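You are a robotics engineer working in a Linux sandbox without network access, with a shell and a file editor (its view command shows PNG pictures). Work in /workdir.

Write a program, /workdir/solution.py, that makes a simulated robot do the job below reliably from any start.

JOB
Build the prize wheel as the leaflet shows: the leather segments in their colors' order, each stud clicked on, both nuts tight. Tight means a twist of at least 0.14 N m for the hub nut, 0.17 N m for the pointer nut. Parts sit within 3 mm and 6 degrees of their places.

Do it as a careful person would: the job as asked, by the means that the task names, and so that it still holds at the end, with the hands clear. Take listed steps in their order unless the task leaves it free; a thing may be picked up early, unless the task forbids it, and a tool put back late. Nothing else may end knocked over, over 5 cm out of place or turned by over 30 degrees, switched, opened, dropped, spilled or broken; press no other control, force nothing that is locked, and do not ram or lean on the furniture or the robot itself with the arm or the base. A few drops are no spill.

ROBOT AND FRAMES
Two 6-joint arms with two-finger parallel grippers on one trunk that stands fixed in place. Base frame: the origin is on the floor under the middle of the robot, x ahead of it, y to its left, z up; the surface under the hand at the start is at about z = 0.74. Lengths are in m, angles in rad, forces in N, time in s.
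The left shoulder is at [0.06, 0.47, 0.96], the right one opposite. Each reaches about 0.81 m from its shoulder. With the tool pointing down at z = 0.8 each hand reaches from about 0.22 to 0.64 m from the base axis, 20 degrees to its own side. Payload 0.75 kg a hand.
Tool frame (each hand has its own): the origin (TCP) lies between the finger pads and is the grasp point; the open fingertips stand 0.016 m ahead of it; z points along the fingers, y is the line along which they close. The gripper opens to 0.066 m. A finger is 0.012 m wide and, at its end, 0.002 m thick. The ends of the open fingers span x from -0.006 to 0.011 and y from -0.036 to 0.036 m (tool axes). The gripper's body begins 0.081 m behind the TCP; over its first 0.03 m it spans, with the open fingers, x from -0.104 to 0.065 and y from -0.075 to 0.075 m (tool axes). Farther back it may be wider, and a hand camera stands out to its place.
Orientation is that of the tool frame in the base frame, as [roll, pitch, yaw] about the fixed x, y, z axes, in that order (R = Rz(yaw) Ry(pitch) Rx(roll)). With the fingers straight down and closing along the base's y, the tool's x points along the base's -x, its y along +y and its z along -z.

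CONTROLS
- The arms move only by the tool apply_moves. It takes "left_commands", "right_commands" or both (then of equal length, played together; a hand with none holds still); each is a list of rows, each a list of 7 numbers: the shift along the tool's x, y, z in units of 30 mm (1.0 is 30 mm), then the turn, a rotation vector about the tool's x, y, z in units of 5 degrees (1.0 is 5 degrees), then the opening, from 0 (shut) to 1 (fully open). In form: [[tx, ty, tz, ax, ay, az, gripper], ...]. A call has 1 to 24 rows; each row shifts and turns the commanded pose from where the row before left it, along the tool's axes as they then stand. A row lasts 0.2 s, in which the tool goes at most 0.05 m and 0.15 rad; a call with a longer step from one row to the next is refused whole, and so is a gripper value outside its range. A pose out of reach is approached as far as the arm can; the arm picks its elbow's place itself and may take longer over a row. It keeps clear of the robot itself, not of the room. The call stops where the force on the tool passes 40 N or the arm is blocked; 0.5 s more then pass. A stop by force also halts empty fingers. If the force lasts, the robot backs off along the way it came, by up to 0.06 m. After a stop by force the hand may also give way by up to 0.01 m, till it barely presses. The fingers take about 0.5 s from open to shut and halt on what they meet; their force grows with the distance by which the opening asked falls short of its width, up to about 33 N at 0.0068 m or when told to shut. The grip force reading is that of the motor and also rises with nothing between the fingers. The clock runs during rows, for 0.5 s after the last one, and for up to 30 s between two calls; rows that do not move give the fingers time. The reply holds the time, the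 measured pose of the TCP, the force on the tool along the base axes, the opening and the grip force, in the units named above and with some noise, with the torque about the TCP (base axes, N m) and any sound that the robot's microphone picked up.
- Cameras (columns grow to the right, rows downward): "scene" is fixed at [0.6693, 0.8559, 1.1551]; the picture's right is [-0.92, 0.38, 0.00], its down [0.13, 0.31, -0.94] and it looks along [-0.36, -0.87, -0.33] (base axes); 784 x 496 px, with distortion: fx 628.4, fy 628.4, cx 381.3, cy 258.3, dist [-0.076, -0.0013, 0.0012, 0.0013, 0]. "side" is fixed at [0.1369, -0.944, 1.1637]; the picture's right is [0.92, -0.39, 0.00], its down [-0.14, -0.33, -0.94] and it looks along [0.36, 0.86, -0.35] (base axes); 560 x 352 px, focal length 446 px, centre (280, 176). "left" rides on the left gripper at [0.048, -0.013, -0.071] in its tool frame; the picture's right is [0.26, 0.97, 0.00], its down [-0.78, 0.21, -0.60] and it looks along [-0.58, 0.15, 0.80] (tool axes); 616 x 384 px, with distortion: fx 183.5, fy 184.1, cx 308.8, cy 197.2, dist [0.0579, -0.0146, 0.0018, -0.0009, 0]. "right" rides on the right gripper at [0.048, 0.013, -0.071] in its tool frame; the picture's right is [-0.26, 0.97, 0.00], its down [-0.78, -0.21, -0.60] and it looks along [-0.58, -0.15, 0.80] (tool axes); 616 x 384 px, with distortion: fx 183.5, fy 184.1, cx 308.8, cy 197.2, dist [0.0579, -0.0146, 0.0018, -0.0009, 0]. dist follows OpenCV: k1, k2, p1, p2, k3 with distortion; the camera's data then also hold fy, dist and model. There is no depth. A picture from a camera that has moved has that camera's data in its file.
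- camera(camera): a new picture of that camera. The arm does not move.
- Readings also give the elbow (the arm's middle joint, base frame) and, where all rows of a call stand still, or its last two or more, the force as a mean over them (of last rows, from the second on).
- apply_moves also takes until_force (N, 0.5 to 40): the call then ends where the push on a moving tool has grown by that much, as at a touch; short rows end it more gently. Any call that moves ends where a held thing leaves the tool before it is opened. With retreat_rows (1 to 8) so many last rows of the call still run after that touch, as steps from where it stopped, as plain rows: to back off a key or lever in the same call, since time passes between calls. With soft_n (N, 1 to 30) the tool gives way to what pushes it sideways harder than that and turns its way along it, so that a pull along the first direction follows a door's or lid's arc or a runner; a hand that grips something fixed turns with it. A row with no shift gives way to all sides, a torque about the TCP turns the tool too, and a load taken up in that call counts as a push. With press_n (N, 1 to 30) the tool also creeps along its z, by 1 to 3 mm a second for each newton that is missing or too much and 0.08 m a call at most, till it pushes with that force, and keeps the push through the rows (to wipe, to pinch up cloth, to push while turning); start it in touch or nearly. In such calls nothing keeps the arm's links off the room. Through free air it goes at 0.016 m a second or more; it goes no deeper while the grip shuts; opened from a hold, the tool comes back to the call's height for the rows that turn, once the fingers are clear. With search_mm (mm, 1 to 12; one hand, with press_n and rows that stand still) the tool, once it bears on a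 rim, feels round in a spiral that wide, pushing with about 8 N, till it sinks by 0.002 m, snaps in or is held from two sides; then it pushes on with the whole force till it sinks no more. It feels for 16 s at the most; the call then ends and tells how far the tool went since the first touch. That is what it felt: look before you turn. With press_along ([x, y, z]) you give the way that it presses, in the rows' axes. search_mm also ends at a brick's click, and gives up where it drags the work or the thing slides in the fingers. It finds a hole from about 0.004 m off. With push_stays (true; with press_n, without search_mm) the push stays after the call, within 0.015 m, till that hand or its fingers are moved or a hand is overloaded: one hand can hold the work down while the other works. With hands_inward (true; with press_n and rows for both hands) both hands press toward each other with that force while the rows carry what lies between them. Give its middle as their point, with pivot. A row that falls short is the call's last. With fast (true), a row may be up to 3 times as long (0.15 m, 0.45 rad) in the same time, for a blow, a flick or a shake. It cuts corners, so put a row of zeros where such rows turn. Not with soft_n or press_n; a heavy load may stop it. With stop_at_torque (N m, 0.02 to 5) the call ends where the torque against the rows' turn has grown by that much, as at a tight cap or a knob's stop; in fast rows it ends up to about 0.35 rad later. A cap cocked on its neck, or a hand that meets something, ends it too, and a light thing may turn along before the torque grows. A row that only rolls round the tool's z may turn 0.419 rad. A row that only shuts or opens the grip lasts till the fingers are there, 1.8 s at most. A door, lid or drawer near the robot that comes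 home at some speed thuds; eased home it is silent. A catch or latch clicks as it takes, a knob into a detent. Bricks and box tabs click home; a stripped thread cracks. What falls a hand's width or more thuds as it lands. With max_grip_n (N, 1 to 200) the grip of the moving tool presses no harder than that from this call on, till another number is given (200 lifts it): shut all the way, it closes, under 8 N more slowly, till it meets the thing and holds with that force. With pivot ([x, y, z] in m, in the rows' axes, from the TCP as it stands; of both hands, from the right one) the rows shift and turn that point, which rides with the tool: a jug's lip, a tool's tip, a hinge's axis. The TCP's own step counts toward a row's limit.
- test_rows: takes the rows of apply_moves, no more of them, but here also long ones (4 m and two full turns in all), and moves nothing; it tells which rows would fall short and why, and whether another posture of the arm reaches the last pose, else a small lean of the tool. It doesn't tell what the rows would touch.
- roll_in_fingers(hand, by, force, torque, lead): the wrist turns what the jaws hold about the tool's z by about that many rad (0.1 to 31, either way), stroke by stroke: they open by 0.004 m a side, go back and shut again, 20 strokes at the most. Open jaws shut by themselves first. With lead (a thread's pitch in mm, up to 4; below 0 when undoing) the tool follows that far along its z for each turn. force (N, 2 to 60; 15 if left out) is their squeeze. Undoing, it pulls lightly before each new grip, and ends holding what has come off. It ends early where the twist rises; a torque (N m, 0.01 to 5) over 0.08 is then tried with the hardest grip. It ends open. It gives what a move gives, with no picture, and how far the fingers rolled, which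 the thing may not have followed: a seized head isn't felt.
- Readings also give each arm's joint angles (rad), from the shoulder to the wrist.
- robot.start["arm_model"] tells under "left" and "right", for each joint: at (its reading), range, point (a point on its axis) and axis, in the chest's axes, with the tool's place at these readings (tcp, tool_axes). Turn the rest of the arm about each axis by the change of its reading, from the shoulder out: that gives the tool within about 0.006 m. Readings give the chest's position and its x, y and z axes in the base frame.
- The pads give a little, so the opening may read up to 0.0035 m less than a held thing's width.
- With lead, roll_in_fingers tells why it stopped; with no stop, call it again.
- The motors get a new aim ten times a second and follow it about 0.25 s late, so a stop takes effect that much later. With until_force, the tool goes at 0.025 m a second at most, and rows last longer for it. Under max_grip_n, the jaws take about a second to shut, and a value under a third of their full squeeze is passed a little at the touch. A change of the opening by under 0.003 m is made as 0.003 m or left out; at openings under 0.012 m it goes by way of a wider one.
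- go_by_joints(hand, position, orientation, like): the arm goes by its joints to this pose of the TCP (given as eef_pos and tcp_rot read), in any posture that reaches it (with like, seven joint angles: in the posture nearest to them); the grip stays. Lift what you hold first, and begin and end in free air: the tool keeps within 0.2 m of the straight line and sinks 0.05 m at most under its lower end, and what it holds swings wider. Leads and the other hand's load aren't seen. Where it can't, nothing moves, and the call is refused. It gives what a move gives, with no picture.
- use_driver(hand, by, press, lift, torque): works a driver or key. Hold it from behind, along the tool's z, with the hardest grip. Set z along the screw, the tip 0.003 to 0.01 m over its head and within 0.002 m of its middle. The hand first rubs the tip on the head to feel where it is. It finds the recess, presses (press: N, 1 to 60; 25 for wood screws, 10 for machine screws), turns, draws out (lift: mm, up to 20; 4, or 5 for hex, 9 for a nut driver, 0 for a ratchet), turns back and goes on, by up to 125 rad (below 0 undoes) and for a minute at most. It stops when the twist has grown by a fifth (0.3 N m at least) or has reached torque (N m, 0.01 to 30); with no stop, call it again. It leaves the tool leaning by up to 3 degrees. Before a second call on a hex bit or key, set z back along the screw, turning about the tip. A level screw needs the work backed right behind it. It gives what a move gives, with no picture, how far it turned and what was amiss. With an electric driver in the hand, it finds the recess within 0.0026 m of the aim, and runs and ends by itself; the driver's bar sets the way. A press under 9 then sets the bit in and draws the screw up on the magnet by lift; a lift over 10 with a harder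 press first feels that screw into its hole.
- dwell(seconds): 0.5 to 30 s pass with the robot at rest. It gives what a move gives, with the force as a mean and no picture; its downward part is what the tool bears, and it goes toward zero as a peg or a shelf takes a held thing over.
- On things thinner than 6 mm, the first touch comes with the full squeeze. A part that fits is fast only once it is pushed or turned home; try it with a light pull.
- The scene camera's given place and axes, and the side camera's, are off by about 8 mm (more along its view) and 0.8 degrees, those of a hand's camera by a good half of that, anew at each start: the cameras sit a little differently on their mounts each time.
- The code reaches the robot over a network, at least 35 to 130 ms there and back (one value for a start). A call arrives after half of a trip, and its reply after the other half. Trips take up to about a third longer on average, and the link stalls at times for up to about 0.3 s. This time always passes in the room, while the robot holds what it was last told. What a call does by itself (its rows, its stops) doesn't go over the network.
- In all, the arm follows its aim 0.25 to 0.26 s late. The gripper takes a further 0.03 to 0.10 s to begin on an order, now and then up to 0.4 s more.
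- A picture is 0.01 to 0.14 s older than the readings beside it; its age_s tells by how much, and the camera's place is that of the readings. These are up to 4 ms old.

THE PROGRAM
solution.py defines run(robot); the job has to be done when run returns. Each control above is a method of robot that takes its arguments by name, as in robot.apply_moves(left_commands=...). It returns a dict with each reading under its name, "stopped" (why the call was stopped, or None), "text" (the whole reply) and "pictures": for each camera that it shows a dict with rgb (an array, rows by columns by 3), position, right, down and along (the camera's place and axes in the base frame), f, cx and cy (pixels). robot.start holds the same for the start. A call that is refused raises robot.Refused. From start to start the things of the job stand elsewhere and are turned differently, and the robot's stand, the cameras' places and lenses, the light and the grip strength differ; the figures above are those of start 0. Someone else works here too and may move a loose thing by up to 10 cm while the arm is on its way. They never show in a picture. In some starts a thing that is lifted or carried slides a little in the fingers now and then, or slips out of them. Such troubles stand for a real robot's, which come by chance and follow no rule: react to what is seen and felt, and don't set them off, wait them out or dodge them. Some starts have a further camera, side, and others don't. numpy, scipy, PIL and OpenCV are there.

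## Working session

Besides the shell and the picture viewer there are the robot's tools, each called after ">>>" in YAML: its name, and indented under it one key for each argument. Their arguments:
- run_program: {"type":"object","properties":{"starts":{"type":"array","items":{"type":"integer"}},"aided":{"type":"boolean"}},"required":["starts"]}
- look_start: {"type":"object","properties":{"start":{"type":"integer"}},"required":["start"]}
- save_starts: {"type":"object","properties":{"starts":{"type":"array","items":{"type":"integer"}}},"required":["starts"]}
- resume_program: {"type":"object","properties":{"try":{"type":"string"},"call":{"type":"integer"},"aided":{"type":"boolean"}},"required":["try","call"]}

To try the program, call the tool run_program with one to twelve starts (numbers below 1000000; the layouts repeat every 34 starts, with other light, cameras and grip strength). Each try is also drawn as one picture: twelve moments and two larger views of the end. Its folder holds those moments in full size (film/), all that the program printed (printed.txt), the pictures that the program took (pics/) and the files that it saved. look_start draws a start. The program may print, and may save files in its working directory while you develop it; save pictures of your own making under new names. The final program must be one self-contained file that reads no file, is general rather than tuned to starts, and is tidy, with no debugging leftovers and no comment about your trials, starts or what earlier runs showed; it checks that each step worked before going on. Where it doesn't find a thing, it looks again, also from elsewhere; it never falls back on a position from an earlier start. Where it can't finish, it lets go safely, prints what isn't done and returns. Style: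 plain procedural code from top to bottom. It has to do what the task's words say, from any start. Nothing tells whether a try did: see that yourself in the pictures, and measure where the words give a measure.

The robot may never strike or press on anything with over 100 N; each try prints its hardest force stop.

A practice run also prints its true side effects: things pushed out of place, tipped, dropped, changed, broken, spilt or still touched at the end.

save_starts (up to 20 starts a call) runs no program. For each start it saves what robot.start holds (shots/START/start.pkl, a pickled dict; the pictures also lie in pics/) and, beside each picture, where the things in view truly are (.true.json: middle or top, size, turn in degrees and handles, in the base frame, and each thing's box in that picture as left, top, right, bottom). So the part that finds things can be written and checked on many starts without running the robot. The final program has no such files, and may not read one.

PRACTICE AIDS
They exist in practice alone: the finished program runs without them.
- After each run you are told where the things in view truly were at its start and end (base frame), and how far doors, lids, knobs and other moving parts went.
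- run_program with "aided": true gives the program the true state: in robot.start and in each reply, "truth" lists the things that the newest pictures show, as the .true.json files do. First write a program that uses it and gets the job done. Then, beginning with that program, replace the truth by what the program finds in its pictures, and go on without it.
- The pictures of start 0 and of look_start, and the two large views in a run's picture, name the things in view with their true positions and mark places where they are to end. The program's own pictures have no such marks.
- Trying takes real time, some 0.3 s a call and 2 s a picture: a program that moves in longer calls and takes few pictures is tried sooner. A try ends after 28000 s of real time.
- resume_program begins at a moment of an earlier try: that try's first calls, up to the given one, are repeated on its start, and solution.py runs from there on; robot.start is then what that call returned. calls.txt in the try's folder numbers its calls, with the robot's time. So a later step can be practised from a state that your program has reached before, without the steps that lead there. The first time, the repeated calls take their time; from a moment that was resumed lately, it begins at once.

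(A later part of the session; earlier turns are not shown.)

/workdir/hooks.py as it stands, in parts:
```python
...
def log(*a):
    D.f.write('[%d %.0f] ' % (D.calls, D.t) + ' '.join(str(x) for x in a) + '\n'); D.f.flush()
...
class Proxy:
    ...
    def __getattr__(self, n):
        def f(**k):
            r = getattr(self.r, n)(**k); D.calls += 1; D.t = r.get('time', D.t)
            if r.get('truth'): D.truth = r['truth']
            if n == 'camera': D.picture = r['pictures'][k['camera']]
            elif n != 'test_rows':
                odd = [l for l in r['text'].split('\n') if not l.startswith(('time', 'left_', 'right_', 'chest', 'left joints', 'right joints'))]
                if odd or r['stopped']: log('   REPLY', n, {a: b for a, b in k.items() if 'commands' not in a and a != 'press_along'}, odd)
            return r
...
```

```bash
cd /workdir && sed -i "s/'left joints', 'right joints'))\]/'left joints', 'right joints', 'stops so far'))]/" hooks.py && cat > st.py <<'E'
import sys,re,glob
run=sys.argv[1]
for f in sorted(glob.glob(f'runs/{run}_start*/log.txt')):
    out=[];n=0;cur=None
    for l in open(f):
        w=l.split()
        if len(w)<3: continue
        if w[2]=='STATE' and '_held' in l:
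            if cur: out.append('%s%d'%(cur,n))
            cur=re.sub(r'_held.*','',' '.join(w[3:]));cur='' if cur.startswith('stud') else cur[:3]+':';n=0
        if w[2]=='ready': n+=1
    if cur is not None: out.append('%s%d'%(cur,n))
    txt=open(f).read()
    print(f.split('start')[1][:-8],' '.join(out),'| troubles',txt.count('TROUBLE'))
E
python3 - <<'E'
s=open('/workdir/st.py').read().replace("if cur: out","if cur is not None: out");open('/workdir/st.py','w').write(s)
E
python3 st.py 035; python3 st.py 031; for s in 224 225 237; do grep -E "TROUBLE" runs/035_start$s/log.txt | cut -c1-120; done
```

```text
224 bus:1 dis:1 blu:1 cre:1 red:1 gre:1 bla:1 yel:1 2 1 1 3 1 3 cov:1 hub:1 pos:1 arr:1 poi:1 | troubles 0
225 bus:1 dis:1 blu:3 cre:4 red:6 gre:1 bla:4 yel:2 8 9 1 2 1 6 cov:1 hub:1 pos:1 arr:1 poi:2 | troubles 5
228 bus:1 dis:1 blu:1 cre:1 red:1 gre:1 bla:1 yel:2 1 1 1 1 3 | troubles 7
229 bus:1 dis:1 blu:1 cre:1 red:6 gre:11 bla:1 yel:3 1 1 1 1 4 1 cov:2 hub:1 pos:1 arr:1 poi:1 | troubles 1
230 bus:2 dis:1 blu:1 cre:1 red:4 gre:1 bla:3 yel:1 1 1 4 4 2 2 cov:2 hub:1 pos:1 arr:1 poi:1 | troubles 2
231 bus:4 dis:1 blu:1 cre:3 red:1 gre:1 bla:2 yel:1 5 1 1 1 2 1 cov:1 hub:1 pos:1 arr:1 poi:1 | troubles 0
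232 bus:2 dis:1 blu:1 cre:1 red:9 gre:5 bla:2 yel:1 1 2 3 2 1 4 cov:4 hub:1 pos:1 arr:1 poi:1 | troubles 0
233 bus:1 dis:1 blu:1 cre:1 red:1 gre:2 bla:1 yel:1 1 1 4 8 2 1 cov:1 hub:1 pos:1 arr:1 poi:1 | troubles 1
234 bus:1 dis:1 blu:1 cre:1 red:1 gre:5 bla:3 yel:1 2 1 1 1 2 | troubles 7
235 bus:1 dis:1 blu:1 cre:1 red:1 gre:1 bla:1 yel:1 1 1 1 3 2 1 cov:1 hub:1 pos:1 arr:1 poi:1 | troubles 0
236 bus:1 dis:1 blu:1 cre:7 red:1 gre:1 bla:2 yel:1 2 1 5 1 3 9 cov:1 hub:1 pos:1 arr:1 poi:1 | troubles 1
237 bus:1 dis:1 blu:1 cre:1 red:1 gre:2 bla:1 yel:1 1 3 1 7 4 12 12 12 12 12 12 | troubles 8
216 bus:1 dis:1 blu:1 cre:3 red:1 gre:1 bla:1 yel:3 1 6 2 4 2 3 cov:2 hub:1 pos:1 arr:1 poi:1 | troubles 0
217 bus:1 dis:1 blu:1 cre:1 red:1 gre:2 bla:1 yel:1 1 1 1 1 1 6 cov:1 hub:1 pos:1 arr:1 poi:1 | troubles 1
218 bus:1 dis:1 blu:1 cre:1 red:6 gre:2 bla:1 yel:3 3 4 12 12 12 4 12 10 1 1 cov:4 hub:1 pos:1 arr:1 poi:2 | troubles 11
219 bus:1 dis:1 blu:1 cre:5 red:4 gre:12 gre:4 bla:1 yel:1 4 7 12 12 4 2 1 2 cov:1 hub:1 pos:1 arr:1 poi:1 | troubles 5
220 bus:1 dis:1 blu:1 cre:2 red:2 gre:1 bla:8 yel:1 4 8 12 1 1 1 4 cov:2 cov:2 hub:1 pos:1 arr:1 poi:1 | troubles 3
221 bus:1 dis:1 blu:1 cre:2 red:1 gre:5 bla:5 yel:1 1 1 7 1 1 2 cov:2 hub:1 pos:1 arr:1 poi:1 | troubles 2
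222 bus:1 dis:1 blu:1 cre:2 red:1 gre:1 bla:1 yel:1 1 3 1 2 1 1 cov:1 hub:1 pos:1 arr:1 poi:1 | troubles 0
223 bus:1 dis:1 blu:2 cre:1 red:5 gre:1 bla:1 yel:1 12 3 1 1 12 11 1 12 1 1 cov:2 hub:1 pos:1 arr:1 poi:2 | troubles 6
224 bus:2 | troubles 7
225 bus:1 bus:1 dis:1 blu:1 cre:2 red:2 gre:4 bla:3 yel:2 yel:6 1 1 1 7 6 12 12 12 | troubles 13
226 bus:1 dis:1 blu:1 cre:1 red:2 gre:1 bla:1 yel:12 yel:4 2 1 1 1 12 1 10 cov:6 hub:1 pos:9 arr:1 poi:1 | troubles 3
227 bus:1 dis:2 blu:1 cre:1 red:1 gre:11 bla:2 yel:6 1 1 9 5 1 12 8 cov:1 hub:1 pos:1 arr:1 poi:1 | troubles 2
[1390 2323] TROUBLE the stud 3 was not heard to click
[1404 2347] TROUBLE the stud 3 was not heard to click
[1418 2371] TROUBLE the stud 3 was not heard to click
[1458 2432] TROUBLE the stud 5 was not heard to click
[1472 2456] TROUBLE the stud 5 was not heard to click
[561 899] TROUBLE the fingers missed the stud 4
[869 1409] TROUBLE the stud 6 cannot be gripped as planned
[1053 1663] TROUBLE the stud 6 does not find its pin
[1241 1906] TROUBLE the stud 6 does not find its pin
[1419 2134] TROUBLE the stud 6 does not find its pin
[1594 2361] TROUBLE the stud 6 does not find its pin
[1746 2556] TROUBLE the stud 6 does not find its pin
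[1923 2791] TROUBLE the stud 6 does not find its pin
```

```bash
cd /workdir && awk '{c=substr($1,2)+0} c>=640 && c<=935' runs/035_start237/log.txt | grep -v -E "stops so far|swing|poise" | cut -c1-170 | head -120; cat t71.py
```

```text
[643 1054] look stud4+77 plin+97 disc+51 blue+59 crea?80 red?84 gree+57 blac+58 yell?74
[650 1064] ready [ 0.5  1.6 11.7  0.   0.1  0.4]
[651 1065] touch [ 1.3 -0.1 11.  -0.5 -0.1  0.3]
[654 1068] look stud4+69 plin+95 disc+53 blue+61 crea?80 red?84 gree+72 blac+57 yell?74
[662 1077] look stud4+71 plin+85 disc+55 blue+68 crea?80 red?84 gree+62 blac+68 yell?74
[669 1089] ready [-0.6 -0.4 12.2 -0.1  0.1  0.3]
[670 1090] touch [ 0.5 -1.5 10.7 -0.6 -0.3  0.4]
[673 1093] look stud4+65 plin+97 disc+53 blue+57 crea?80 red?84 gree+68 blac+56 yell+72
[681 1104] SLID 0.5304765408387472 0.7229601680329764
[681 1104] look stud4+72 plin+86 disc+49 blue+64 crea?80 red?84 gree+70 blac-45 yell?72
[688 1115] ready [ 1.4 -0.5 12.2 -0.2 -0.   0.1]
[689 1116] touch [ 1.8 -1.9  8.8 -0.4 -0.1  0.2]
[692 1119] look stud4+60 plin+60 disc+47 blue+57 crea?80 red?84 gree+66 blac+68 yell+94
[700 1130] look stud4+71 plin+82 disc+51 blue+68 crea?80 red?84 gree+72 blac+61 yell?94
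[703 1135] ready [-0.1 -0.1 12.3 -0.1 -0.1  0.1]
[704 1136] touch [ 0.8 -1.1  8.4 -0.3 -0.3  0.1]
[707 1139] look stud4+78 plin+85 disc+49 blue+68 crea?80 red?84 gree+73 blac+62 yell?94
[707 1139] ready [-0.9  1.3 10.7  0.8  0.5  0.2]
[708 1141] touch [-0.2  0.4  8.1  0.5  0.3  0.2]
[711 1144] look stud4+57 plin+84 disc+56 blue+62 crea?80 red?84 gree+74 blac+66 yell?94
[711 1144] ready [ 0.3 -1.3 14.  -0.3 -0.3 -0.3]
[712 1146] touch [ 1.5 -2.6  8.1 -0.6 -0.5 -0.3]
[715 1148] look stud4+68 plin+82 disc+53 blue+69 crea?80 red?84 gree+73 blac+65 yell+79
[729 1166] ready [-0.5  2.7 11.3  0.5  0.4 -0. ]
[730 1167] touch [-0.9  1.2  4.3  0.4  0.4 -0.2]
[731 1168] bear [-0.2  0.   2.3  0.2  0.3 -0.2]
[732 1169] lower [-0.1  0.9  0.5  0.4  0.1 -0.2] [ 3.6 -3.5  6.6]
[733 1169] look stud4+52 plin+95 disc+46 blue+73 crea?80 red?84 gree+67 blac+60 yell?79
[733 1169] check [-0.6  0.2  0.6  0.8  0.5 -0.1]
[737 1173] look plin+93 disc+46 blue+55 crea+83 red?84 gree+83 blac+66 yell+87 stud4+76
[737 1173] LEFT stud 4 [ 0.5 -0.   0.7 -0.2  0.1 -0. ] T:[3. 1. 1.] y-57 t0 z[0.811, 0.826]
[737 1173] STATE stud 4 call 737
[739 1179] look mat+74
[742 1186] look mat+72
[745 1192] look mat+99
[745 1192] match stud 5 0.91 lean 0 [ 2.  -1.  -0.5]
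[745 1192]   track True 0.95
[745 1192]   track True 0.90
[745 1192]   track True 0.79
[745 1192] located stud 5 [0.317 0.32  0.76 ] lean 0 T:[ 4.  1. -1.] y11 t0 z[0.752, 0.767]
[745 1192] PLAN stud 5 ('left', -20, 0, np.float64(2.98))
[748 1207] look stud5+85 mat?99
[750 1209] look stud5+77
[758 1220] grasp stud 5 [ 0.4  0.2 -1.2  0.2 -0.1  0. ]
[761 1222] look stud5+84
[761 1222] held 0.0141 [ 0.2  0.1 -1.1 -0.1 -0.9 -0.1]
[761 1222] STATE stud 5_held call 761
[764 1229] look stud5+91 plin+82 disc+53 blue+76 crea+59 red+65 gree+66 blac-47 yell+94
[766 1233] look stud5+67 plin+63 disc+61 blue+79 crea+58 red+55 gree+67 blac+67 yell+83
[774 1243] look stud5+74 plin+74 disc+62 blue+78 crea+57 red+64 gree+66 blac+63 yell+87
[778 1249] ready [ 0.4 -0.1 12.3 -0.2 -0.1  0. ]
[779 1251] touch [ 0.8 -1.2  7.2 -0.4 -0.4  0. ]
[784 1258] look stud5+72 plin+77 disc+62 blue+77 crea+57 red+62 gree+67 blac+64 yell+85
[792 1268] look stud5+68 plin+75 disc+63 blue+74 crea-54 red+65 gree+67 blac+69 yell+88
[799 1278] ready [-2.1  1.6  9.   0.4  0.3  0. ]
[800 1279] touch [-1.4  1.4  6.9  0.4  0.2  0. ]
[803 1282] look stud5+70 plin+76 disc+62 blue+76 crea-55 red+65 gree+66 blac+65 yell+88
[816 1301] ready [-0.8 -0.4 13.3 -0.1  0.2  0.2]
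[817 1302] touch [-0.4 -1.2  7.2 -0.3 -0.   0.2]
[820 1305] look stud5+69 plin+75 disc+64 blue+75 crea-55 red+68 gree+65 blac+66 yell+89
[828 1315] look stud5+76 plin+76 disc+64 blue+77 crea-54 red+66 gree+66 blac+67 yell+90
[829 1318] ready [ 0.1  1.  12.3 -0.2 -0.1 -0. ]
[830 1320] touch [ 0.2  0.7  6.2 -0.3 -0.2 -0. ]
[831 1320] bear [ 0.1  0.6 -0.3 -0.4 -0.2 -0. ]
[832 1321] lower [-0.9  2.1 -0.8  0.5  0.2  0. ] [-11.4  11.7   2.4]
[833 1321] look stud5+61 plin+77 disc+57 blue+70 crea-51 red+63 gree+60 blac+72 yell+85
[833 1321] check [-0.8  0.7  0.   0.8  0.3  0.1]
[837 1326] look plin+76 disc+68 blue+78 crea+58 red+64 gree+70 blac+73 yell+87 stud5+99
[837 1326] LEFT stud 5 [-0.   0.2 -0.5 -0.1 -0.   0. ] T:[3. 2. 1.] y157 t0 z[0.811, 0.826]
[837 1326] STATE stud 5 call 837
[840 1337] look mat+69
[843 1343] look mat+61
[846 1350] look mat+99
[846 1350] match stud 6 0.59 lean 0 [ 1.  -1.  -0.5]
[846 1350]   track True 0.68
[846 1350]   track True 0.67
[846 1350]   track True 0.71
[846 1350] located stud 6 [0.318 0.367 0.749] lean 14 T:[ 4.  1. -2.] y-180 t90 z[0.739, 0.756]
[846 1350] PLAN stud 6 ('left', 10, 120, np.float64(4.02))
[846 1350] wheel 119.99999999999996
[849 1372] look disc+67
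[852 1377] stroke [ 1.3 -1.2  1.2  0.   0.1  0.2] [ 1.8  2.7  0.8 -0.2  0.3 -0.1]
[855 1379] look plin+81 disc+60 blue?78 crea?58 red+57 gree+86 blac+81 yell+75
[855 1379] colours [2.8 0.1 0.  0.  0.  0. ]
[855 1379] dial error 1.6435437173785754 disc [0.449, -0.059, 0.805] y25 t0 z0.788
[855 1379] wheel 61.55091195050775
[857 1383] look disc+72
[860 1388] stroke [ 1.5  0.4  1.1  0.1  0.4 -0.1] [-0.6  1.8  0.9  0.1  0.7 -0.4]
[863 1390] look plin+87 disc+70 blue+75 crea?58 red?57 gree+84 blac+57 yell+85
[863 1390] colours [2.8 0.  0.  0.  0.  0. ]
[863 1390] dial error 3.6263937847479664 disc [0.449, -0.059, 0.805] y90 t0 z0.788
[863 1390] wheel -3.311268424220423
[863 1390] PLAN stud 6 ('left', 10, 0, np.float64(2.38))
[866 1404] look stud6+56 mat+79
[869 1409] look stud6-40
[869 1409] TROUBLE the stud 6 cannot be gripped as planned
[873 1416] look mat+75
[876 1422] look mat+64
[879 1428] look mat+99
[879 1428] match stud 6 0.62 lean 0 [-3.   0.  -0.5]
[879 1428]   track True 0.59
[879 1428]   track True 0.61
[879 1428]   track True 0.75
[879 1428] located stud 6 [0.318 0.367 0.749] lean 12 T:[ 4.  1. -2.] y-180 t90 z[0.739, 0.756]
[879 1428] PLAN stud 6 ('left', 10, 0, np.float64(2.52))
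[882 1442] look stud6+50 mat+73
[885 1447] look stud6+46
[887 1451] grasp stud 6 [ 0.3 -1.6 -2.4  0.1  0.   0. ]
[890 1453] look stud6+74
[890 1453] held 0.0139 [-0.4  4.2 -0.5  5.  -2.   0.5]
[890 1453] STATE stud 6_held call 890
[892 1458] look stud6+79 plin+68 disc+68 blue+92 crea+57 red?57 gree?84 blac?57 yell+84
[895 1463] look stud6+71 plin+65 disc+66 blue+78 crea+73 red?57 gree?84 blac?57 yell+88
[903 1471] look stud6+75 plin+65 disc+63 blue+78 crea+63 red?57 gree?84 blac?57 yell+86
[910 1482] ready [-1.1  0.8 11.1  0.1  0.1 -0.3]
[911 1483] touch [-0.  -0.3  9.5 -0.1 -0.  -0.2]
[914 1486] look stud6+79 plin+66 disc+65 blue+75 crea+71 red?57 gree?84 blac?57 yell+89
[922 1499] ready [-0.1 -0.  12.  -0.1  0.1  0.3]
[923 1500] touch [ 0.3 -1.   9.1 -0.2 -0.1  0.4]
[926 1503] look stud6+74 plin+85 disc+60 blue+74 crea+64 red?57 gree?84 blac?57 yell+89
from t62 import *
def show(run,s,a,b,half=60,k=3,step=1):
    ims=[]
    for f in between(run,s,a,b)[::step]:
        hn,pic,T=load_state(f);h=world.hands[hn];v=make_view(h,pic);enter(v)
        u=project(v,carry(inverse(h.camera.local),PAD)).round().astype(int)
        im=scene(v,k,gamma=0.7);im=im[(u[1]-half)*k:(u[1]+half)*k,(u[0]-half)*k:(u[0]+half)*k].copy()
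        cv2.putText(im,str(D.base),(4,20),0,0.7,(255,255,255),2);ims.append(im)
    return ims
if __name__=='__main__':
    save('v/a.png',grid(show('031',223,736,765,40,4)[:5]+show('031',225,1230,1268,40,4)[:5],5))
```

View /workdir/runs/035_start237/film.png

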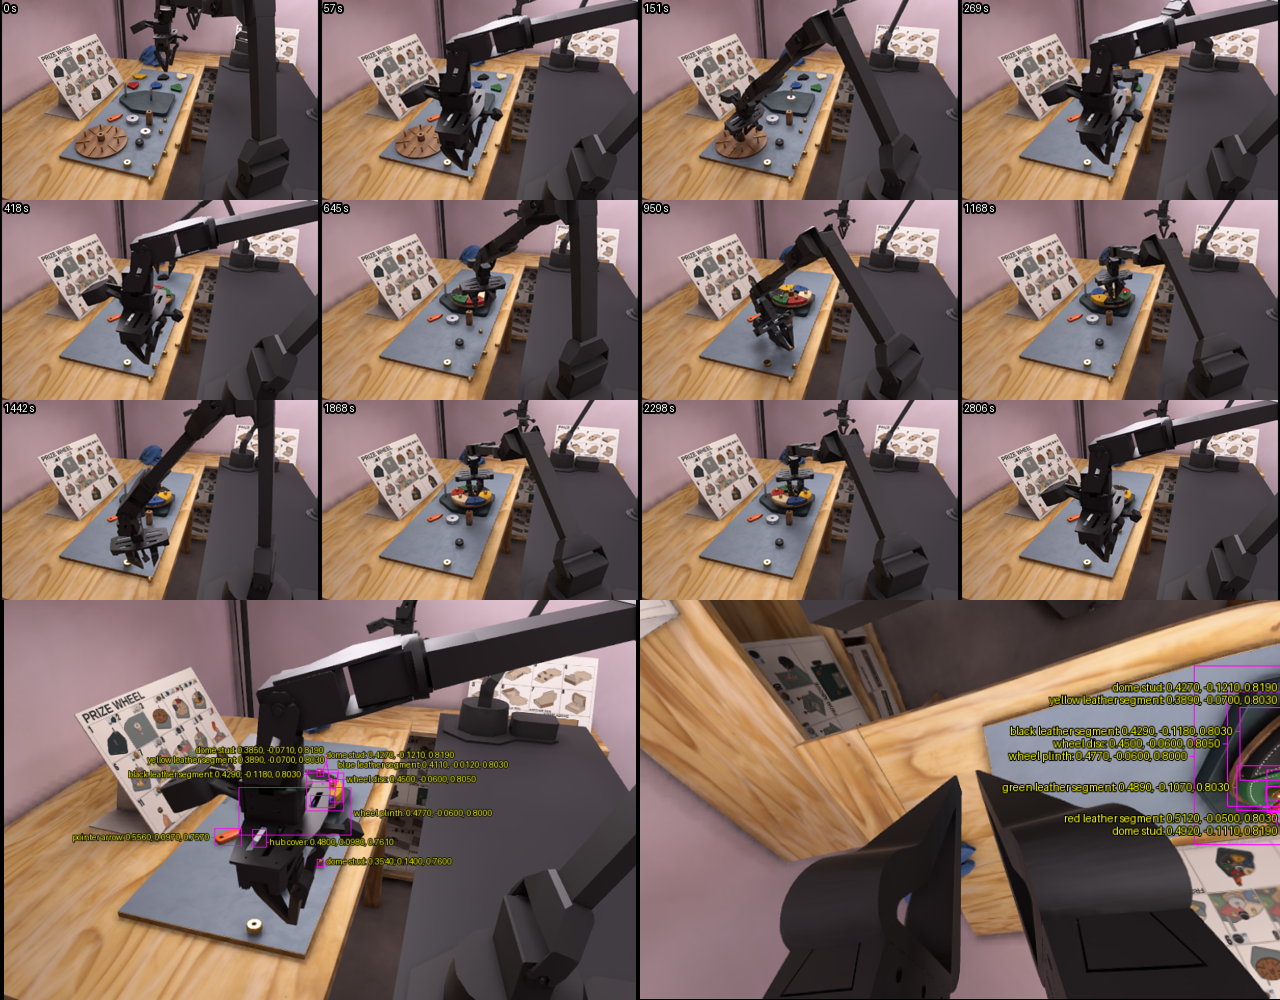

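```bash
cd /workdir && cat src/d_tiny.py; sed -n 150,236p src/d_search.py
```

```text
# ---------------------------------------------------------------- finding small shiny parts by their outline

# The radius and the height (mm) of the circle that each of them shows from above.
CIRCLES = {'pointer nut': (12.2, 13.5), 'stud': (7.8, 7.5)}
ALL_STANCES = [spin(yaw * Z) @ spin(tilt * DEG * Y) for tilt in (0, 30, 60, 90, 110, 130, 155, 180)
               for yaw in np.linspace(0, 2 * np.pi, max(1, round(18 * np.sin(tilt * DEG))), endpoint=False)]


def edge_field(rgb):
    """A complex number for each pixel: near one in size at a clear edge, with twice the edge's angle."""
    tones = np.log(rgb.clip(0) + 16)
    slopes = (cv2.Sobel(tones, cv2.CV_32F, 1, 0) + 1j * cv2.Sobel(tones, cv2.CV_32F, 0, 1)) / 8
    return np.square(slopes).sum(2) / (np.square(abs(slopes)).sum(2) + 0.027 ** 2)


def round_spots(views, kind, skip):
    """The places at which the views, seen from above, agree on a circle like that of a part; the best first."""
    radius, height = CIRCLES[kind]
    corner = np.array([0.2, -0.7])
    grid = np.dstack(np.meshgrid(corner[0] + np.arange(580) * MM, corner[1] + np.arange(1400) * MM, [0], indexing='ij'))
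    floors = floor_height(grid)
    steps = np.arange(-int(radius) - 4, int(radius) + 5)
    offsets = np.add.outer(1j * steps, steps)
    ring = np.exp(-0.5 * np.square((abs(offsets) - radius) / 1.1))
    kernel = ring / ring.sum() * np.exp(2j * np.angle(offsets))
    totals, weights = np.zeros((2, *floors.shape), np.float32)
    for view in views:
        enter(view)
        camera = place(view.hand.camera)
        free, reach = open_pixels(view, blockers(view, [*skip, world.things['mat']]), 5), camera[2, 3] - MAT
        first, last = ((camera[:2, 3] + np.array([[-reach], [reach]]) - corner) / MM).clip(0).astype(int)
        window = np.s_[first[0]:last[0], first[1]:last[1]]
        for floor in np.unique(floors[window]):
            points = grid[window] + (floor + height * MM) * Z
            seen = carry(inverse(camera), points)
            pixels = project(view, seen).astype(np.float32)
            shown = cv2.remap(free, pixels, None, cv2.INTER_NEAREST) * (seen[..., 2] > 0.02)
            field = edge_field(cv2.remap(view.rgb, pixels, None, cv2.INTER_CUBIC)) * shown
            fit = cv2.filter2D(field.real, -1, kernel.real) + cv2.filter2D(field.imag, -1, kernel.imag)
            weight = shown * (floors[window] == floor) * (1 - (norm((points - camera[:3, 3])[..., :2]) / reach) ** 2)
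            totals[window] += weight.clip(0) * cv2.dilate(fit, disk(3))
            weights[window] += weight.clip(0)
    for hand in world.hands.values():
        recall(hand)
    merit = totals / (weights + 0.4) * in_work_area(grid)
    peaks = (merit == cv2.dilate(merit, disk(2 * int(radius) + 5))) & (merit > 0.2)
    log('spots', kind, np.sort(merit[peaks])[::-1][:8].round(2))
    return list((grid[peaks] + (floors[peaks, None] + height * MM) * Z)[np.argsort(-merit[peaks])])


def match_stance(views, shape, point, skip):
    """The pose in which a part near a point best explains some close views, and how well it does."""
    steps = np.arange(-10, 11) * MM
    shifts = np.dstack(np.meshgrid(steps, steps, [0]))
    floors = {floor_height(point + 0.015 * spin(k * Z)[:, 0]) for k in range(6)}
    frames = [raised(rested(shape, rotation, point), floor - floor_height(point))
              for rotation in ALL_STANCES for floor in floors]
    totals = np.zeros((len(frames), *shifts.shape[:2]))
    for view in views:
        enter(view)
        to_camera, others = inverse(place(view.hand.camera)), blockers(view, skip)
        field, tones = edge_field(view.rgb) * view.inside, np.log(view.rgb.clip(0).mean(2) + 16)
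        moves = project(view, carry(to_camera, point + shifts)) - project(view, carry(to_camera, point))
        girth = np.pi * shape.width * view.lens[0, 0] / carry(to_camera, point)[2] / 1.5

        def sample(image, pixels):
            cells = np.clip((pixels + moves[:, :, None]).round().astype(int), 0, np.array(image.shape[::-1]) - 1)
            return image[cells[..., 1], cells[..., 0]]

        for frame, total in zip(to_camera @ frames, totals):
            points, spans, _ = visible_edges(view, shape, frame, others)
            pixels, across, _ = edge_rows(view, frame, points, spans)
            merit = ((sample(field, pixels) * (across @ [1, -1j]) ** 2).real - 0.15).sum(2) / girth
            for rim in shape.holes:
                centre = carry(frame, rim.mean(0))
                facing = -centre @ frame[:3, 2] / norm(centre) * (1 if rim[0, 2] > 0 else -1)
                hole, face = (sample(tones, project(view, centre + size * (carry(frame, rim) - centre)))
                              for size in (0.4, 1.7))
                darkness = np.percentile(face, 25, axis=2) - hole.mean(2)
                merit += np.clip(2 * facing - 0.5, 0, 1) * np.clip(0.6 * darkness - 0.18, -0.3, 0.18)
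            total += cv2.dilate(merit, disk(3)) / len(views)
    totals += np.interp([lean(frame) / DEG for frame in frames], (0, 30, 60, 90), (0.12, -0.1, -0.1, 0))[:, None, None]
    D.match = totals, frames
    best = np.unravel_index(totals.argmax(), totals.shape)
    return pose(shifts[best[1:]]) @ frames[best[0]], totals[best]

def rested(shape, rotation, point):
    """The pose of a shape that lies with its middle over a point."""
    position = point - rotation @ shape.middle
    position[2] = floor_height(point) - (shape.points @ rotation[2]).min()
    return pose(position, rotation)


def resting_doubt(shape, frame, shift=0.03, turn=0.4):
    """The covariance of a part's pose that its resting on the mat or the table leaves."""
    outline = carry(frame, shape.points)
    if 'mat' not in world.things:
        height, tilt = 5 * MM, 0.03
    elif outline[:, 2].min() > MAT + 0.01:
        height, tilt = 6 * MM, 0.25
    elif on_mat(carry(frame, shape.middle), 6 * MM) or not on_mat(outline, -4 * MM).any():
        height, tilt = 0.3 * MM, 0.003
    else:
        height, tilt = 6 * MM, 0.15
    if abs(wrap(lean(frame), 90 * DEG)) > 5 * DEG:
        tilt = 0.15
    axes = adjoint(inverse(frame) @ pose(carry(frame, shape.middle)))
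    return axes @ np.diag(np.square([shift, shift, height, tilt, tilt, turn])) @ axes.T


def cover_blob(view, shape, rotation, point, blob, free, corner):
    """Slides a shape's silhouette onto a patch of colour. Gives how well they agree, and the pose."""
    to_camera = inverse(place(view.hand.camera))
    for _ in range(4):
        frame = rested(shape, rotation, point)
        full = paint(view, shape, to_camera @ frame, np.zeros_like(blob), corner)
        size = 2 * int(2 + 0.15 * np.sqrt(np.count_nonzero(full))) + 1
        near = cv2.dilate(full, np.ones((size, size))) & blob
        own, other = cv2.moments(full & free), cv2.moments(near)
        if min(own['m00'], other['m00']) < 12:
            return 0.0, frame
        centres = np.array([[m['m10'] / m['m00'], m['m01'] / m['m00']] for m in (own, other)]) + corner
        point = point + np.diff(spot(view, centres, carry(frame, shape.middle)[2])[0], axis=0)[0]
    shared = np.count_nonzero(full & near)
    return shared / (own['m00'] + other['m00'] - shared), frame


def patch_of(view, colour, scale, radius):
    """The mask of a colour, with the holes filled that a bore or a gleam leaves in a part of that radius."""
    blob = (colour_map(view) == list(COLOURS).index(colour)).astype(np.uint8)
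    blob = cv2.morphologyEx(cv2.morphologyEx(blob, cv2.MORPH_OPEN, np.ones((2, 2))), cv2.MORPH_CLOSE, disk(5))
    holes = cv2.connectedComponents(1 - blob, connectivity=4)[1]
    return blob | (np.bincount(holes.ravel(), scale.ravel() ** -2.0)[holes] < 0.6 * radius ** 2)


def search(view, kind, colour, skip, floor, tumbled, around):
    """The sightings of a kind of part at about a floor's height that the view holds, apart from known things."""
    shape, camera = SHAPES[kind], place(view.hand.camera)
    others = blockers(view, list(skip) + [world.things.get('mat')])
    free = open_pixels(view, others, 3)
    ground, depth = spot(view, pixel_grid(view), floor + shape.height / 2)
    scale, girth = view.lens[0, 0] / depth, np.ptp(shape.points, axis=0)[:2].min()
    blob = patch_of(view, colour, scale, shape.radius) & free
    thickness = cv2.distanceTransform(blob, cv2.DIST_L2, 5) / scale
    cores = in_work_area(ground) & (norm(ground - camera[:3, 3]) < 1.7 * (camera[2, 3] - MAT))
    cores &= (thickness == cv2.dilate(thickness, disk(7))) & (thickness < 1.5 * shape.radius)
    if around is not None:
        cores &= norm(ground[..., :2] - around[:2]) < 0.04
    found = []
    for _ in range(8):
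        row, column = np.unravel_index((thickness * cores).argmax(), cores.shape)
        if not cores[row, column] or thickness[row, column] < 0.25 * girth:
            break
        cores &= norm(ground - ground[row, column]) > shape.radius
        span = int(3 * shape.radius * scale[row, column])
        corner = np.maximum([column - span, row - span], 0)
        window = np.s_[corner[1]:row + span, corner[0]:column + span]
        covers = [cover_blob(view, shape, rotation, ground[row, column], blob[window], free[window], corner)
                  for rotation in stances(kind, tumbled)]
        covers = [(overlap - 0.2 * (lean(frame) > 0.1), frame) for overlap, frame in covers if overlap > 0.45]
        reaches = [r for r in (12, 9, 6, 4) if r < 0.3 * shape.radius * scale[row, column]] + [3, 2, 2, 1.5]
        fits = []
        for overlap, frame in sorted(covers, key=lambda cover: -cover[0])[:4]:
            start, rows = inverse(camera) @ frame, adjoint(inverse(frame)) @ sway(view.hand.camera)
            doubt = resting_doubt(shape, frame) + rows @ world.covariance @ rows.T
            fit = fit_shape(view, shape, start, start, doubt, others, reaches)
            if fit and fit.shown > 0.4 and fit.score > 0.5:
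                fit.view, fit.rest, fit.point = view, frame, carry(camera @ fit.frame, shape.middle)
                fit.merit = fit.score + 0.5 * overlap + 0.2 * fit.shown
                fits.append(fit)
        found += sorted(fits, key=lambda fit: -fit.merit)[:1]
    return found
```

```bash
cd /workdir && cat src/c_edges.py src/e_survey.py
```

```text
# ---------------------------------------------------------------- fitting shapes to pictures

def make_view(hand, picture):
    """A picture without its distortion, with the arm's state when it was taken."""
    lens = np.array([[picture['f'], 0, picture['cx']], [0, picture.get('fy', picture['f']), picture['cy']], [0, 0, 1]])
    maps = cv2.initUndistortRectifyMap(lens, np.asarray(picture.get('dist', np.zeros(5)), float), None, lens,
                                       picture['rgb'].shape[1::-1], cv2.CV_32FC1)
    rgb = cv2.remap(picture['rgb'].astype(np.float32), *maps, cv2.INTER_CUBIC, borderMode=cv2.BORDER_REPLICATE)
    inside = cv2.remap(np.ones(rgb.shape[:2], np.uint8), *maps, cv2.INTER_NEAREST)
    tool = inverse(hand.shoulder) @ camera_reading(picture) @ inverse(hand.mount)
    return Record(hand=hand, joints=joints_for(hand.side, tool), opening=hand.opening, lens=lens,
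                  rgb=cv2.GaussianBlur(rgb, (0, 0), 0.5), inside=cv2.erode(inside, np.ones((5, 5)), borderValue=0) > 0,
                  colours=None)


def enter(view):
    """Puts the arm of the estimate where it was for a view."""
    set_joints(view.hand, view.joints)
    view.hand.opening = view.opening


def project(view, points):
    """The pixels of points that are given in the camera's axes."""
    return (points / np.maximum(points[..., 2:], 1e-3)) @ view.lens[:2].T


def finger_frames(tool, opening):
    return [tool @ pose(side * opening / 2 * Y, np.diag([1, side, 1])) for side in (1, -1)]


def blockers(view, skip=()):
    """The fingers and all known things, as shapes and frames in the camera's axes."""
    to_camera = inverse(place(view.hand.camera))
    found = [(FINGER, frame) for frame in finger_frames(inverse(view.hand.camera.local), view.opening)]
    return found + [(thing.shape, to_camera @ place(thing)) for thing in world.things.values() if thing not in skip]


def near_rays(eye, rays, ball):
    along = np.clip(rays @ (ball.middle - eye) / np.square(rays).sum(1), 0, 1)
    return norm(eye + along[:, None] * rays - ball.middle) < ball.radius + 3 * MM


def hidden(points, bodies, margin):
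    """Which points the bodies, grown by a margin, hide from the camera."""
    result = np.zeros(len(points), bool)
    for shape, frame in bodies:
        eye, rays = -frame[:3, 3] @ frame[:3, :3], points @ frame[:3, :3]
        if not near_rays(eye, rays, shape).any():
            continue
        for hull in shape.hulls:
            near = near_rays(eye, rays, hull)
            slope = rays[near] @ hull.planes[:, :3].T + 1e-12
            reach = (margin - hull.planes[:, 3] - hull.planes[:, :3] @ eye) / slope
            result[near] |= np.where(slope < 0, reach, 0).max(1) < np.where(slope > 0, reach, 1).min(1).clip(max=0.995)
    return result


def visible_edges(view, shape, frame, others):
    """Points along the edges of a shape that the view shows, and the edges' directions."""
    eye = -frame[:3, 3] @ frame[:3, :3]
    facing = np.einsum('ej,ekj->ek', eye - shape.ends[:, 0], shape.normals) > 0
    ends = shape.ends[(facing[:, 0] != facing[:, 1]) | (facing[:, 0] & shape.sharp)]
    span = ends[:, 1] - ends[:, 0]
    lengths = norm(np.cross(span, ends[:, 0] - eye)) / norm(ends - eye).prod(1) * view.lens[0, 0]
    totals = np.cumsum(lengths)
    stations = np.arange(0.5, totals[-1], max(1.5, totals[-1] / 600))
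    edge = np.searchsorted(totals, stations)
    points = ends[edge, 1] - span[edge] * ((totals[edge] - stations) / lengths[edge])[:, None]
    seen = carry(frame, points)
    column, row = np.clip(project(view, seen).round(), 0, np.array(view.inside.shape[::-1]) - 1).astype(int).T
    keep = view.inside[row, column] & (seen[:, 2] > 0.02)
    own = ~hidden(seen, [(shape, frame)], -0.15 * MM)
    keep &= own
    keep[keep] = ~hidden(seen[keep], others, 0.0)
    return points[keep], span[edge][keep], keep.sum() / max(own.sum(), 1)


def find_edges(view, pixels, across, reach):
    """How far along `across` the picture has an edge near each pixel, and how strong it is."""
    steps = np.arange(-reach - 1, reach + 1.01, 0.5)
    line = pixels[:, None] + steps[:, None] * across[:, None]
    along = (across @ [[0, 1], [-1, 0]])[:, None]
    profile = sum(cv2.remap(view.rgb, (line + shift * along).astype(np.float32), None, cv2.INTER_CUBIC,
                            borderMode=cv2.BORDER_REPLICATE) for shift in (-0.8, 0, 0.8)) / 3
    slope = norm(profile[:, 2:] - profile[:, :-2])
    before, here, after = slope[:, :-2], slope[:, 1:-1], slope[:, 2:]
    merit = ((here >= before) & (here > after)) * np.minimum(here, 40) * np.exp(-1.5 * (steps[2:-2] / reach) ** 2)
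    best = np.arange(len(pixels)), merit.argmax(1)
    bend = np.minimum(before[best] - 2 * here[best] + after[best], -1e-6)
    offset = np.clip(0.25 * (before[best] - after[best]) / bend, -0.5, 0.5)
    return steps[2:-2][best[1]] + offset, here[best] * (merit[best] > 0)


def edge_rows(view, frame, points, spans):
    """The pixels of edge points, the directions across the edges, and how far nudges move them that way."""
    seen = carry(frame, points)
    pixels = project(view, seen)
    tangents = project(view, carry(frame, points + 1e-3 * spans)) - pixels
    across = tangents @ [[0, 1], [-1, 0]] / (norm(tangents)[:, None] + 1e-12)
    pull = (across @ view.lens[:2] - (across * pixels).sum(1)[:, None] * Z) / seen[:, 2:] @ frame[:3, :3]
    return pixels, across, np.c_[pull, np.cross(points, pull)]


def fit_shape(view, shape, frame, expected, doubt, others, reaches):
    """Moves a shape, given in the camera's axes, onto the picture's edges; doubt is expected's covariance."""
    stiffness = np.linalg.inv(doubt + 1e-12 * np.eye(6))
    for reach in reaches:
        points, spans, shown = visible_edges(view, shape, frame, others)
        if len(points) < 10:
            return None
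        pixels, across, rows = edge_rows(view, frame, points, spans)
        offsets, strengths = find_edges(view, pixels, across, reach)
        step = np.zeros(6)
        for _ in range(4):
            weights = np.minimum(strengths / 20, 1) ** 2 / (1 + ((offsets - rows @ step) / (0.35 * reach)) ** 2)
            weights *= 1 / (0.3 * reach) ** 2 / (3 + len(points) / 40)
            step = np.linalg.solve(rows.T @ (rows * weights[:, None]) + stiffness,
                                   rows.T @ (weights * offsets) + stiffness @ gap(frame, expected))
        frame, offsets = nudge(frame, step), offsets - rows @ step
    packed = np.linalg.qr(np.c_[rows, offsets] * np.sqrt(weights)[:, None], mode='r')[:6]
    score = np.mean(np.minimum(strengths / 12, 1) / (1 + (offsets / 0.8) ** 4))
    return Record(frame=frame, rows=packed[:, :6], misses=packed[:, 6], score=score, shown=shown, count=len(points))


def absorb(view, thing, sighting):
    """Lets the filter learn from a fitted shape, unless it contradicts what is known."""
    camera = view.hand.camera
    expected = inverse(place(camera)) @ place(thing)
    period = 2 * np.pi / thing.shape.symmetry if thing.shape.symmetry else 1e-3
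    turn = pose(rotation=spin(round(heading((inverse(sighting.frame) @ expected)[:, 0]) / period) * period * Z))
    rows = sighting.rows @ adjoint(turn) @ relative_sway(thing, camera)
    misses = sighting.misses - sighting.rows @ adjoint(turn) @ gap(sighting.frame @ turn, expected)
    # Blur changes a thing's apparent size, so that tells little about a small thing's distance.
    ray = carry(sighting.frame, thing.shape.middle) @ sighting.frame[:3, :3]
    blur = sighting.rows[:, :3] @ ray * 0.2 * MM / thing.shape.radius
    scaling = np.linalg.inv(np.linalg.cholesky(np.eye(6) + np.outer(blur, blur)))
    rows, misses = scaling @ rows, scaling @ misses
    surprise = misses @ np.linalg.solve(rows @ world.covariance @ rows.T + np.eye(6), misses)
    if surprise < 60:
        correct(rows, misses)
    return surprise < 60


def track(view, thing, least_score=0.0):
    """Fits a known thing where it is expected. Tells whether the view bears it out, or None if it can't tell."""
    riders = [other for other in world.things.values() if other.parent is thing and thing.kind == 'disc']
    shape = thing.shape
    if riders:
        shape = solid([hull.points / MM for hull in shape.hulls]
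                      + [carry(rider.local, rider.shape.points) / MM for rider in riders])
    expected = inverse(place(view.hand.camera)) @ place(thing)
    rows = relative_sway(thing, view.hand.camera)
    doubt = rows @ world.covariance @ rows.T
    others = blockers(view, [thing] + riders)
    points, spans, shown = visible_edges(view, shape, expected, others)
    if len(points) < 15 or shown < 0.3 and len(points) < 80:
        return None
    sizes, axes = np.linalg.eigh(doubt)
    root = axes * np.sqrt(sizes.clip(0))
    effects = edge_rows(view, expected, points, spans)[2] @ root
    ways = np.linalg.svd(effects, full_matrices=False)[2]
    moves = np.percentile(abs(effects @ ways.T), 90, axis=0)
    reaches = [reach for reach in (9, 6, 4) if reach < 2.5 * norm(moves)] + [3, 2, 1.5]
    starts = [nudge(expected, root @ way * side * pixels / move) for pixels in (7, 14, 21, 28) for side in (1, -1)
              for way, move in zip(ways[:3], moves) if pixels < 2.2 * move]
    best = None
    for start in [expected] + starts[:12]:
        fit = fit_shape(view, shape, start, expected, doubt, others, reaches)
        if fit and (best is None or fit.score > best.score):
            best = fit
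        if best and best.score > 0.85:
            break
    thing.score = best.score if best else 0.0
    least_score = max(least_score, 0.45 if riders or thing.kind == 'stud' else 0.55)
    return bool(thing.score > least_score and absorb(view, thing, best))


CELL = 4 * MM
SEGMENTS = ('blue', 'cream', 'red', 'green', 'black', 'yellow')
STUDS = tuple(f'stud {number}' for number in range(1, 7))
PARTS = {'plinth': ('plinth', 'slate'), 'disc': ('disc', 'brown'), **{name: ('segment', name) for name in SEGMENTS},
         'cover': ('cover', 'silver'), 'bush': ('bush', 'silver'), 'arrow': ('arrow', 'orange'),
         'post': ('post', 'brown'), 'hub nut': ('hub nut', 'black'), 'pointer nut': ('pointer nut', None),
         **{name: ('stud', None) for name in STUDS}}


def find_camera_mount(views):
    """Learns how a camera sits on its gripper from the fingers in its pictures."""
    view = Record(**vars(views[0]))
    view.rgb = np.percentile([other.rgb for other in views], 75, axis=0).astype(np.float32)
    camera, sides = view.hand.camera, finger_frames(np.eye(4), view.opening)
    blades = solid([carry(side, BLADE * MM) / MM for side in sides])
    blades.sharp[:] = False
    for reaches in ((24, 18, 12, 9, 6, 4), (4, 3, 2, 1.5)):
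        tool = inverse(camera.local)
        rows = relative_sway(view.hand.wobble, camera)
        roots = [(solid([KNUCKLE * [1.1, 1, 1], FINGER_ROOT]), tool @ side) for side in sides]
        if reaches[0] > 4:
            fit = Record(frame=tool)
        fit = fit_shape(view, blades, fit.frame, tool, rows @ world.covariance @ rows.T, roots, reaches)
    if fit.score > 0.6:
        correct(0.5 * fit.rows @ rows, 0.5 * (fit.misses - fit.rows @ gap(fit.frame, tool)))
    return fit.score


def find_mat(views):
    """Enters the mat where its outline holds the most of its own colour and the least of the table's."""
    corner, votes = np.array([0, -0.8]), np.zeros((250, 400), np.float32)
    for view in views:
        enter(view)
        ground = spot(view, pixel_grid(view), MAT)[0]
        near = view.inside & in_work_area(ground) & (norm(ground - place(view.hand.camera)[:3, 3]) < 0.45)
        for colour, vote in ((0, 1), (1, -1)):
            shown = cv2.erode((colour_map(view) == colour).astype(np.uint8), disk(3)) > 0
            cells = ((ground[shown & near, :2] - corner) / CELL).astype(int)
            votes[cells[:, 0], cells[:, 1]] += vote
    choices = []
    for yaw in range(-15, 16):
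        turn = cv2.getRotationMatrix2D((200, 125), yaw, 1)
        square_on = cv2.warpAffine(votes.clip(-1, 1), turn, (400, 250), flags=cv2.WARP_INVERSE_MAP)
        _, merit, _, centre = cv2.minMaxLoc(cv2.blur(square_on, (MAT_SIZE[::-1] / CELL).astype(int) | 1))
        choices.append((merit, pose([*((turn @ [*centre, 1])[::-1] + 0.5) * CELL + corner, TABLE], spin(yaw * DEG * Z))))
    merit, frame = max(choices, key=lambda choice: choice[0])
    if merit < 0.2:
        raise Trouble('the mat is not to be seen')
    mat = put_thing('mat', 'mat', frame, np.diag(np.square([6 * MM, 6 * MM, 0.1 * MM, 1e-4, 1e-4, 0.012])))
    for view in views:
        enter(view)
        seen = track(view, mat)
        log('mat', merit, frame[:2, 3], heading(frame[:3, 0]) / DEG, place(mat)[:2, 3], heading(place(mat)[:3, 0]) / DEG, seen, mat.score)


def find_leaflet(views):
    """Enters the leaflet, behind the mat, where its rim shows as paper and the table round it does not."""
    rim = [(4, y, 7) for y in range(-200, 201, 20)] + [(0.577 * z, y, z) for z in range(10, 100, 10) for y in (-203, 203)]
    table = [(-8, y, 0) for y in range(-200, 201, 20)] + [(x, y, 0) for x in range(0, 27, 3) for y in (-222, 222)]
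    frames = place(world.things['mat']) @ [pose([x * MM, y * MM, 0], spin(yaw * DEG * Z)) for x in range(165, 300, 6)
                                           for y in range(-120, 121, 8) for yaw in range(-16, 17, 2)]
    points = np.einsum('fij,pj->fpi', frames[:, :3, :3], np.array(rim + table) * MM) + frames[:, None, :3, 3]
    votes, weights = np.zeros((2, *points.shape[:2]))
    for view in views:
        enter(view)
        paper = np.isin(colour_map(view), [list(COLOURS).index(name) for name in ('silver', 'cream', 'black')])
        seen = carry(inverse(place(view.hand.camera)), points)
        pixels = project(view, seen).astype(np.float32)
        weight = cv2.remap(open_pixels(view, blockers(view), 5), pixels, None, cv2.INTER_NEAREST) * (seen[..., 2] > 0.02)
        weights += weight / norm(seen) ** 2
        votes += weight / norm(seen) ** 2 * cv2.remap(2 * np.float32(paper) - 1, pixels, None, cv2.INTER_LINEAR)
    merits = votes / (weights + 1) @ np.repeat([1, -1], len(rim))
    put_thing('leaflet', 'leaflet', frames[merits.argmax()], np.zeros((6, 6)))
    log('leaflet', merits.max() / len(rim) / 2, (inverse(place(world.things['mat'])) @ frames[merits.argmax()])[:2, 3])


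def find_part(name, views, floor=MAT, tumbled=False, around=None):
    """Searches views for a part and enters it where it shows best. Tells whether it was found."""
    kind, colour = PARTS[name]
    skip = [world.things.get(name)] + [thing for thing in wheel() if floor > MAT and PARTS[thing.name][1] != colour]
    found = []
    for view in views:
        enter(view)
        found += search(view, kind, colour, skip, floor, tumbled, around)
    groups = [sorted((fit for fit in found if norm(fit.point - first.point) < doubt_of_place(first)),
                     key=lambda fit: -fit.merit) for first in found]
    for hand in world.hands.values():
        recall(hand)
    group = max(groups, key=lambda fits: fits[0].merit + 0.1 * (fits[1].merit if fits[1:] else 0), default=None)
    if group is None or group[0].merit < 1.15:
        return False
    thing = put_thing(name, kind, group[0].rest, resting_doubt(SHAPES[kind], group[0].rest))
    for fit in group:
        if fit.merit > max(1.15, group[0].merit - 0.3):
            enter(fit.view)
            absorb(fit.view, thing, fit)
            recall(fit.view.hand)
    return True


def match_part(name, views, point):
    """Enters a small part as close views show it near a point. Tells whether it is there."""
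    kind = PARTS[name][0]
    frame, merit = match_stance(views, SHAPES[kind], point, [world.things.get(name)])
    log('match', name, '%.2f lean %.0f' % (merit, lean(frame) / DEG), ((carry(frame, SHAPES[kind].middle) - point) * 1e3).round(1))
    if merit > 0.42:
        thing = put_thing(name, kind, frame, resting_doubt(SHAPES[kind], frame, 2 * MM, 0.15))
        for view in views:
            enter(view)
            log('  track', track(view, thing), '%.2f' % thing.score)
    recall(views[0].hand)
    return merit > 0.42


def doubt_of_place(fit):
    return 0.012 if 'mat' in world.things else 0.05


def study(views):
    """Works out the arms' errors, the mat and all parts from a round of pictures."""
    for hand in world.hands.values():
        own = [view for view in views if view.hand is hand]
        find_camera_mount(own)
        learn_cast(own)
    large = [name for name, (kind, _) in PARTS.items() if kind not in CIRCLES]
    for name in large:
        find_part(name, views)
    find_mat(views)
    find_leaflet(views)
    for name in large:
        if find_part(name, views):
            world.things[name].sure = True
    for kind in CIRCLES:
        for name, point in zip([name for name in PARTS if PARTS[name][0] == kind], round_spots(views, kind, [])):
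            frame = rested(SHAPES[kind], np.eye(3), point)
            put_thing(name, kind, frame, resting_doubt(SHAPES[kind], frame, 3 * MM))
```

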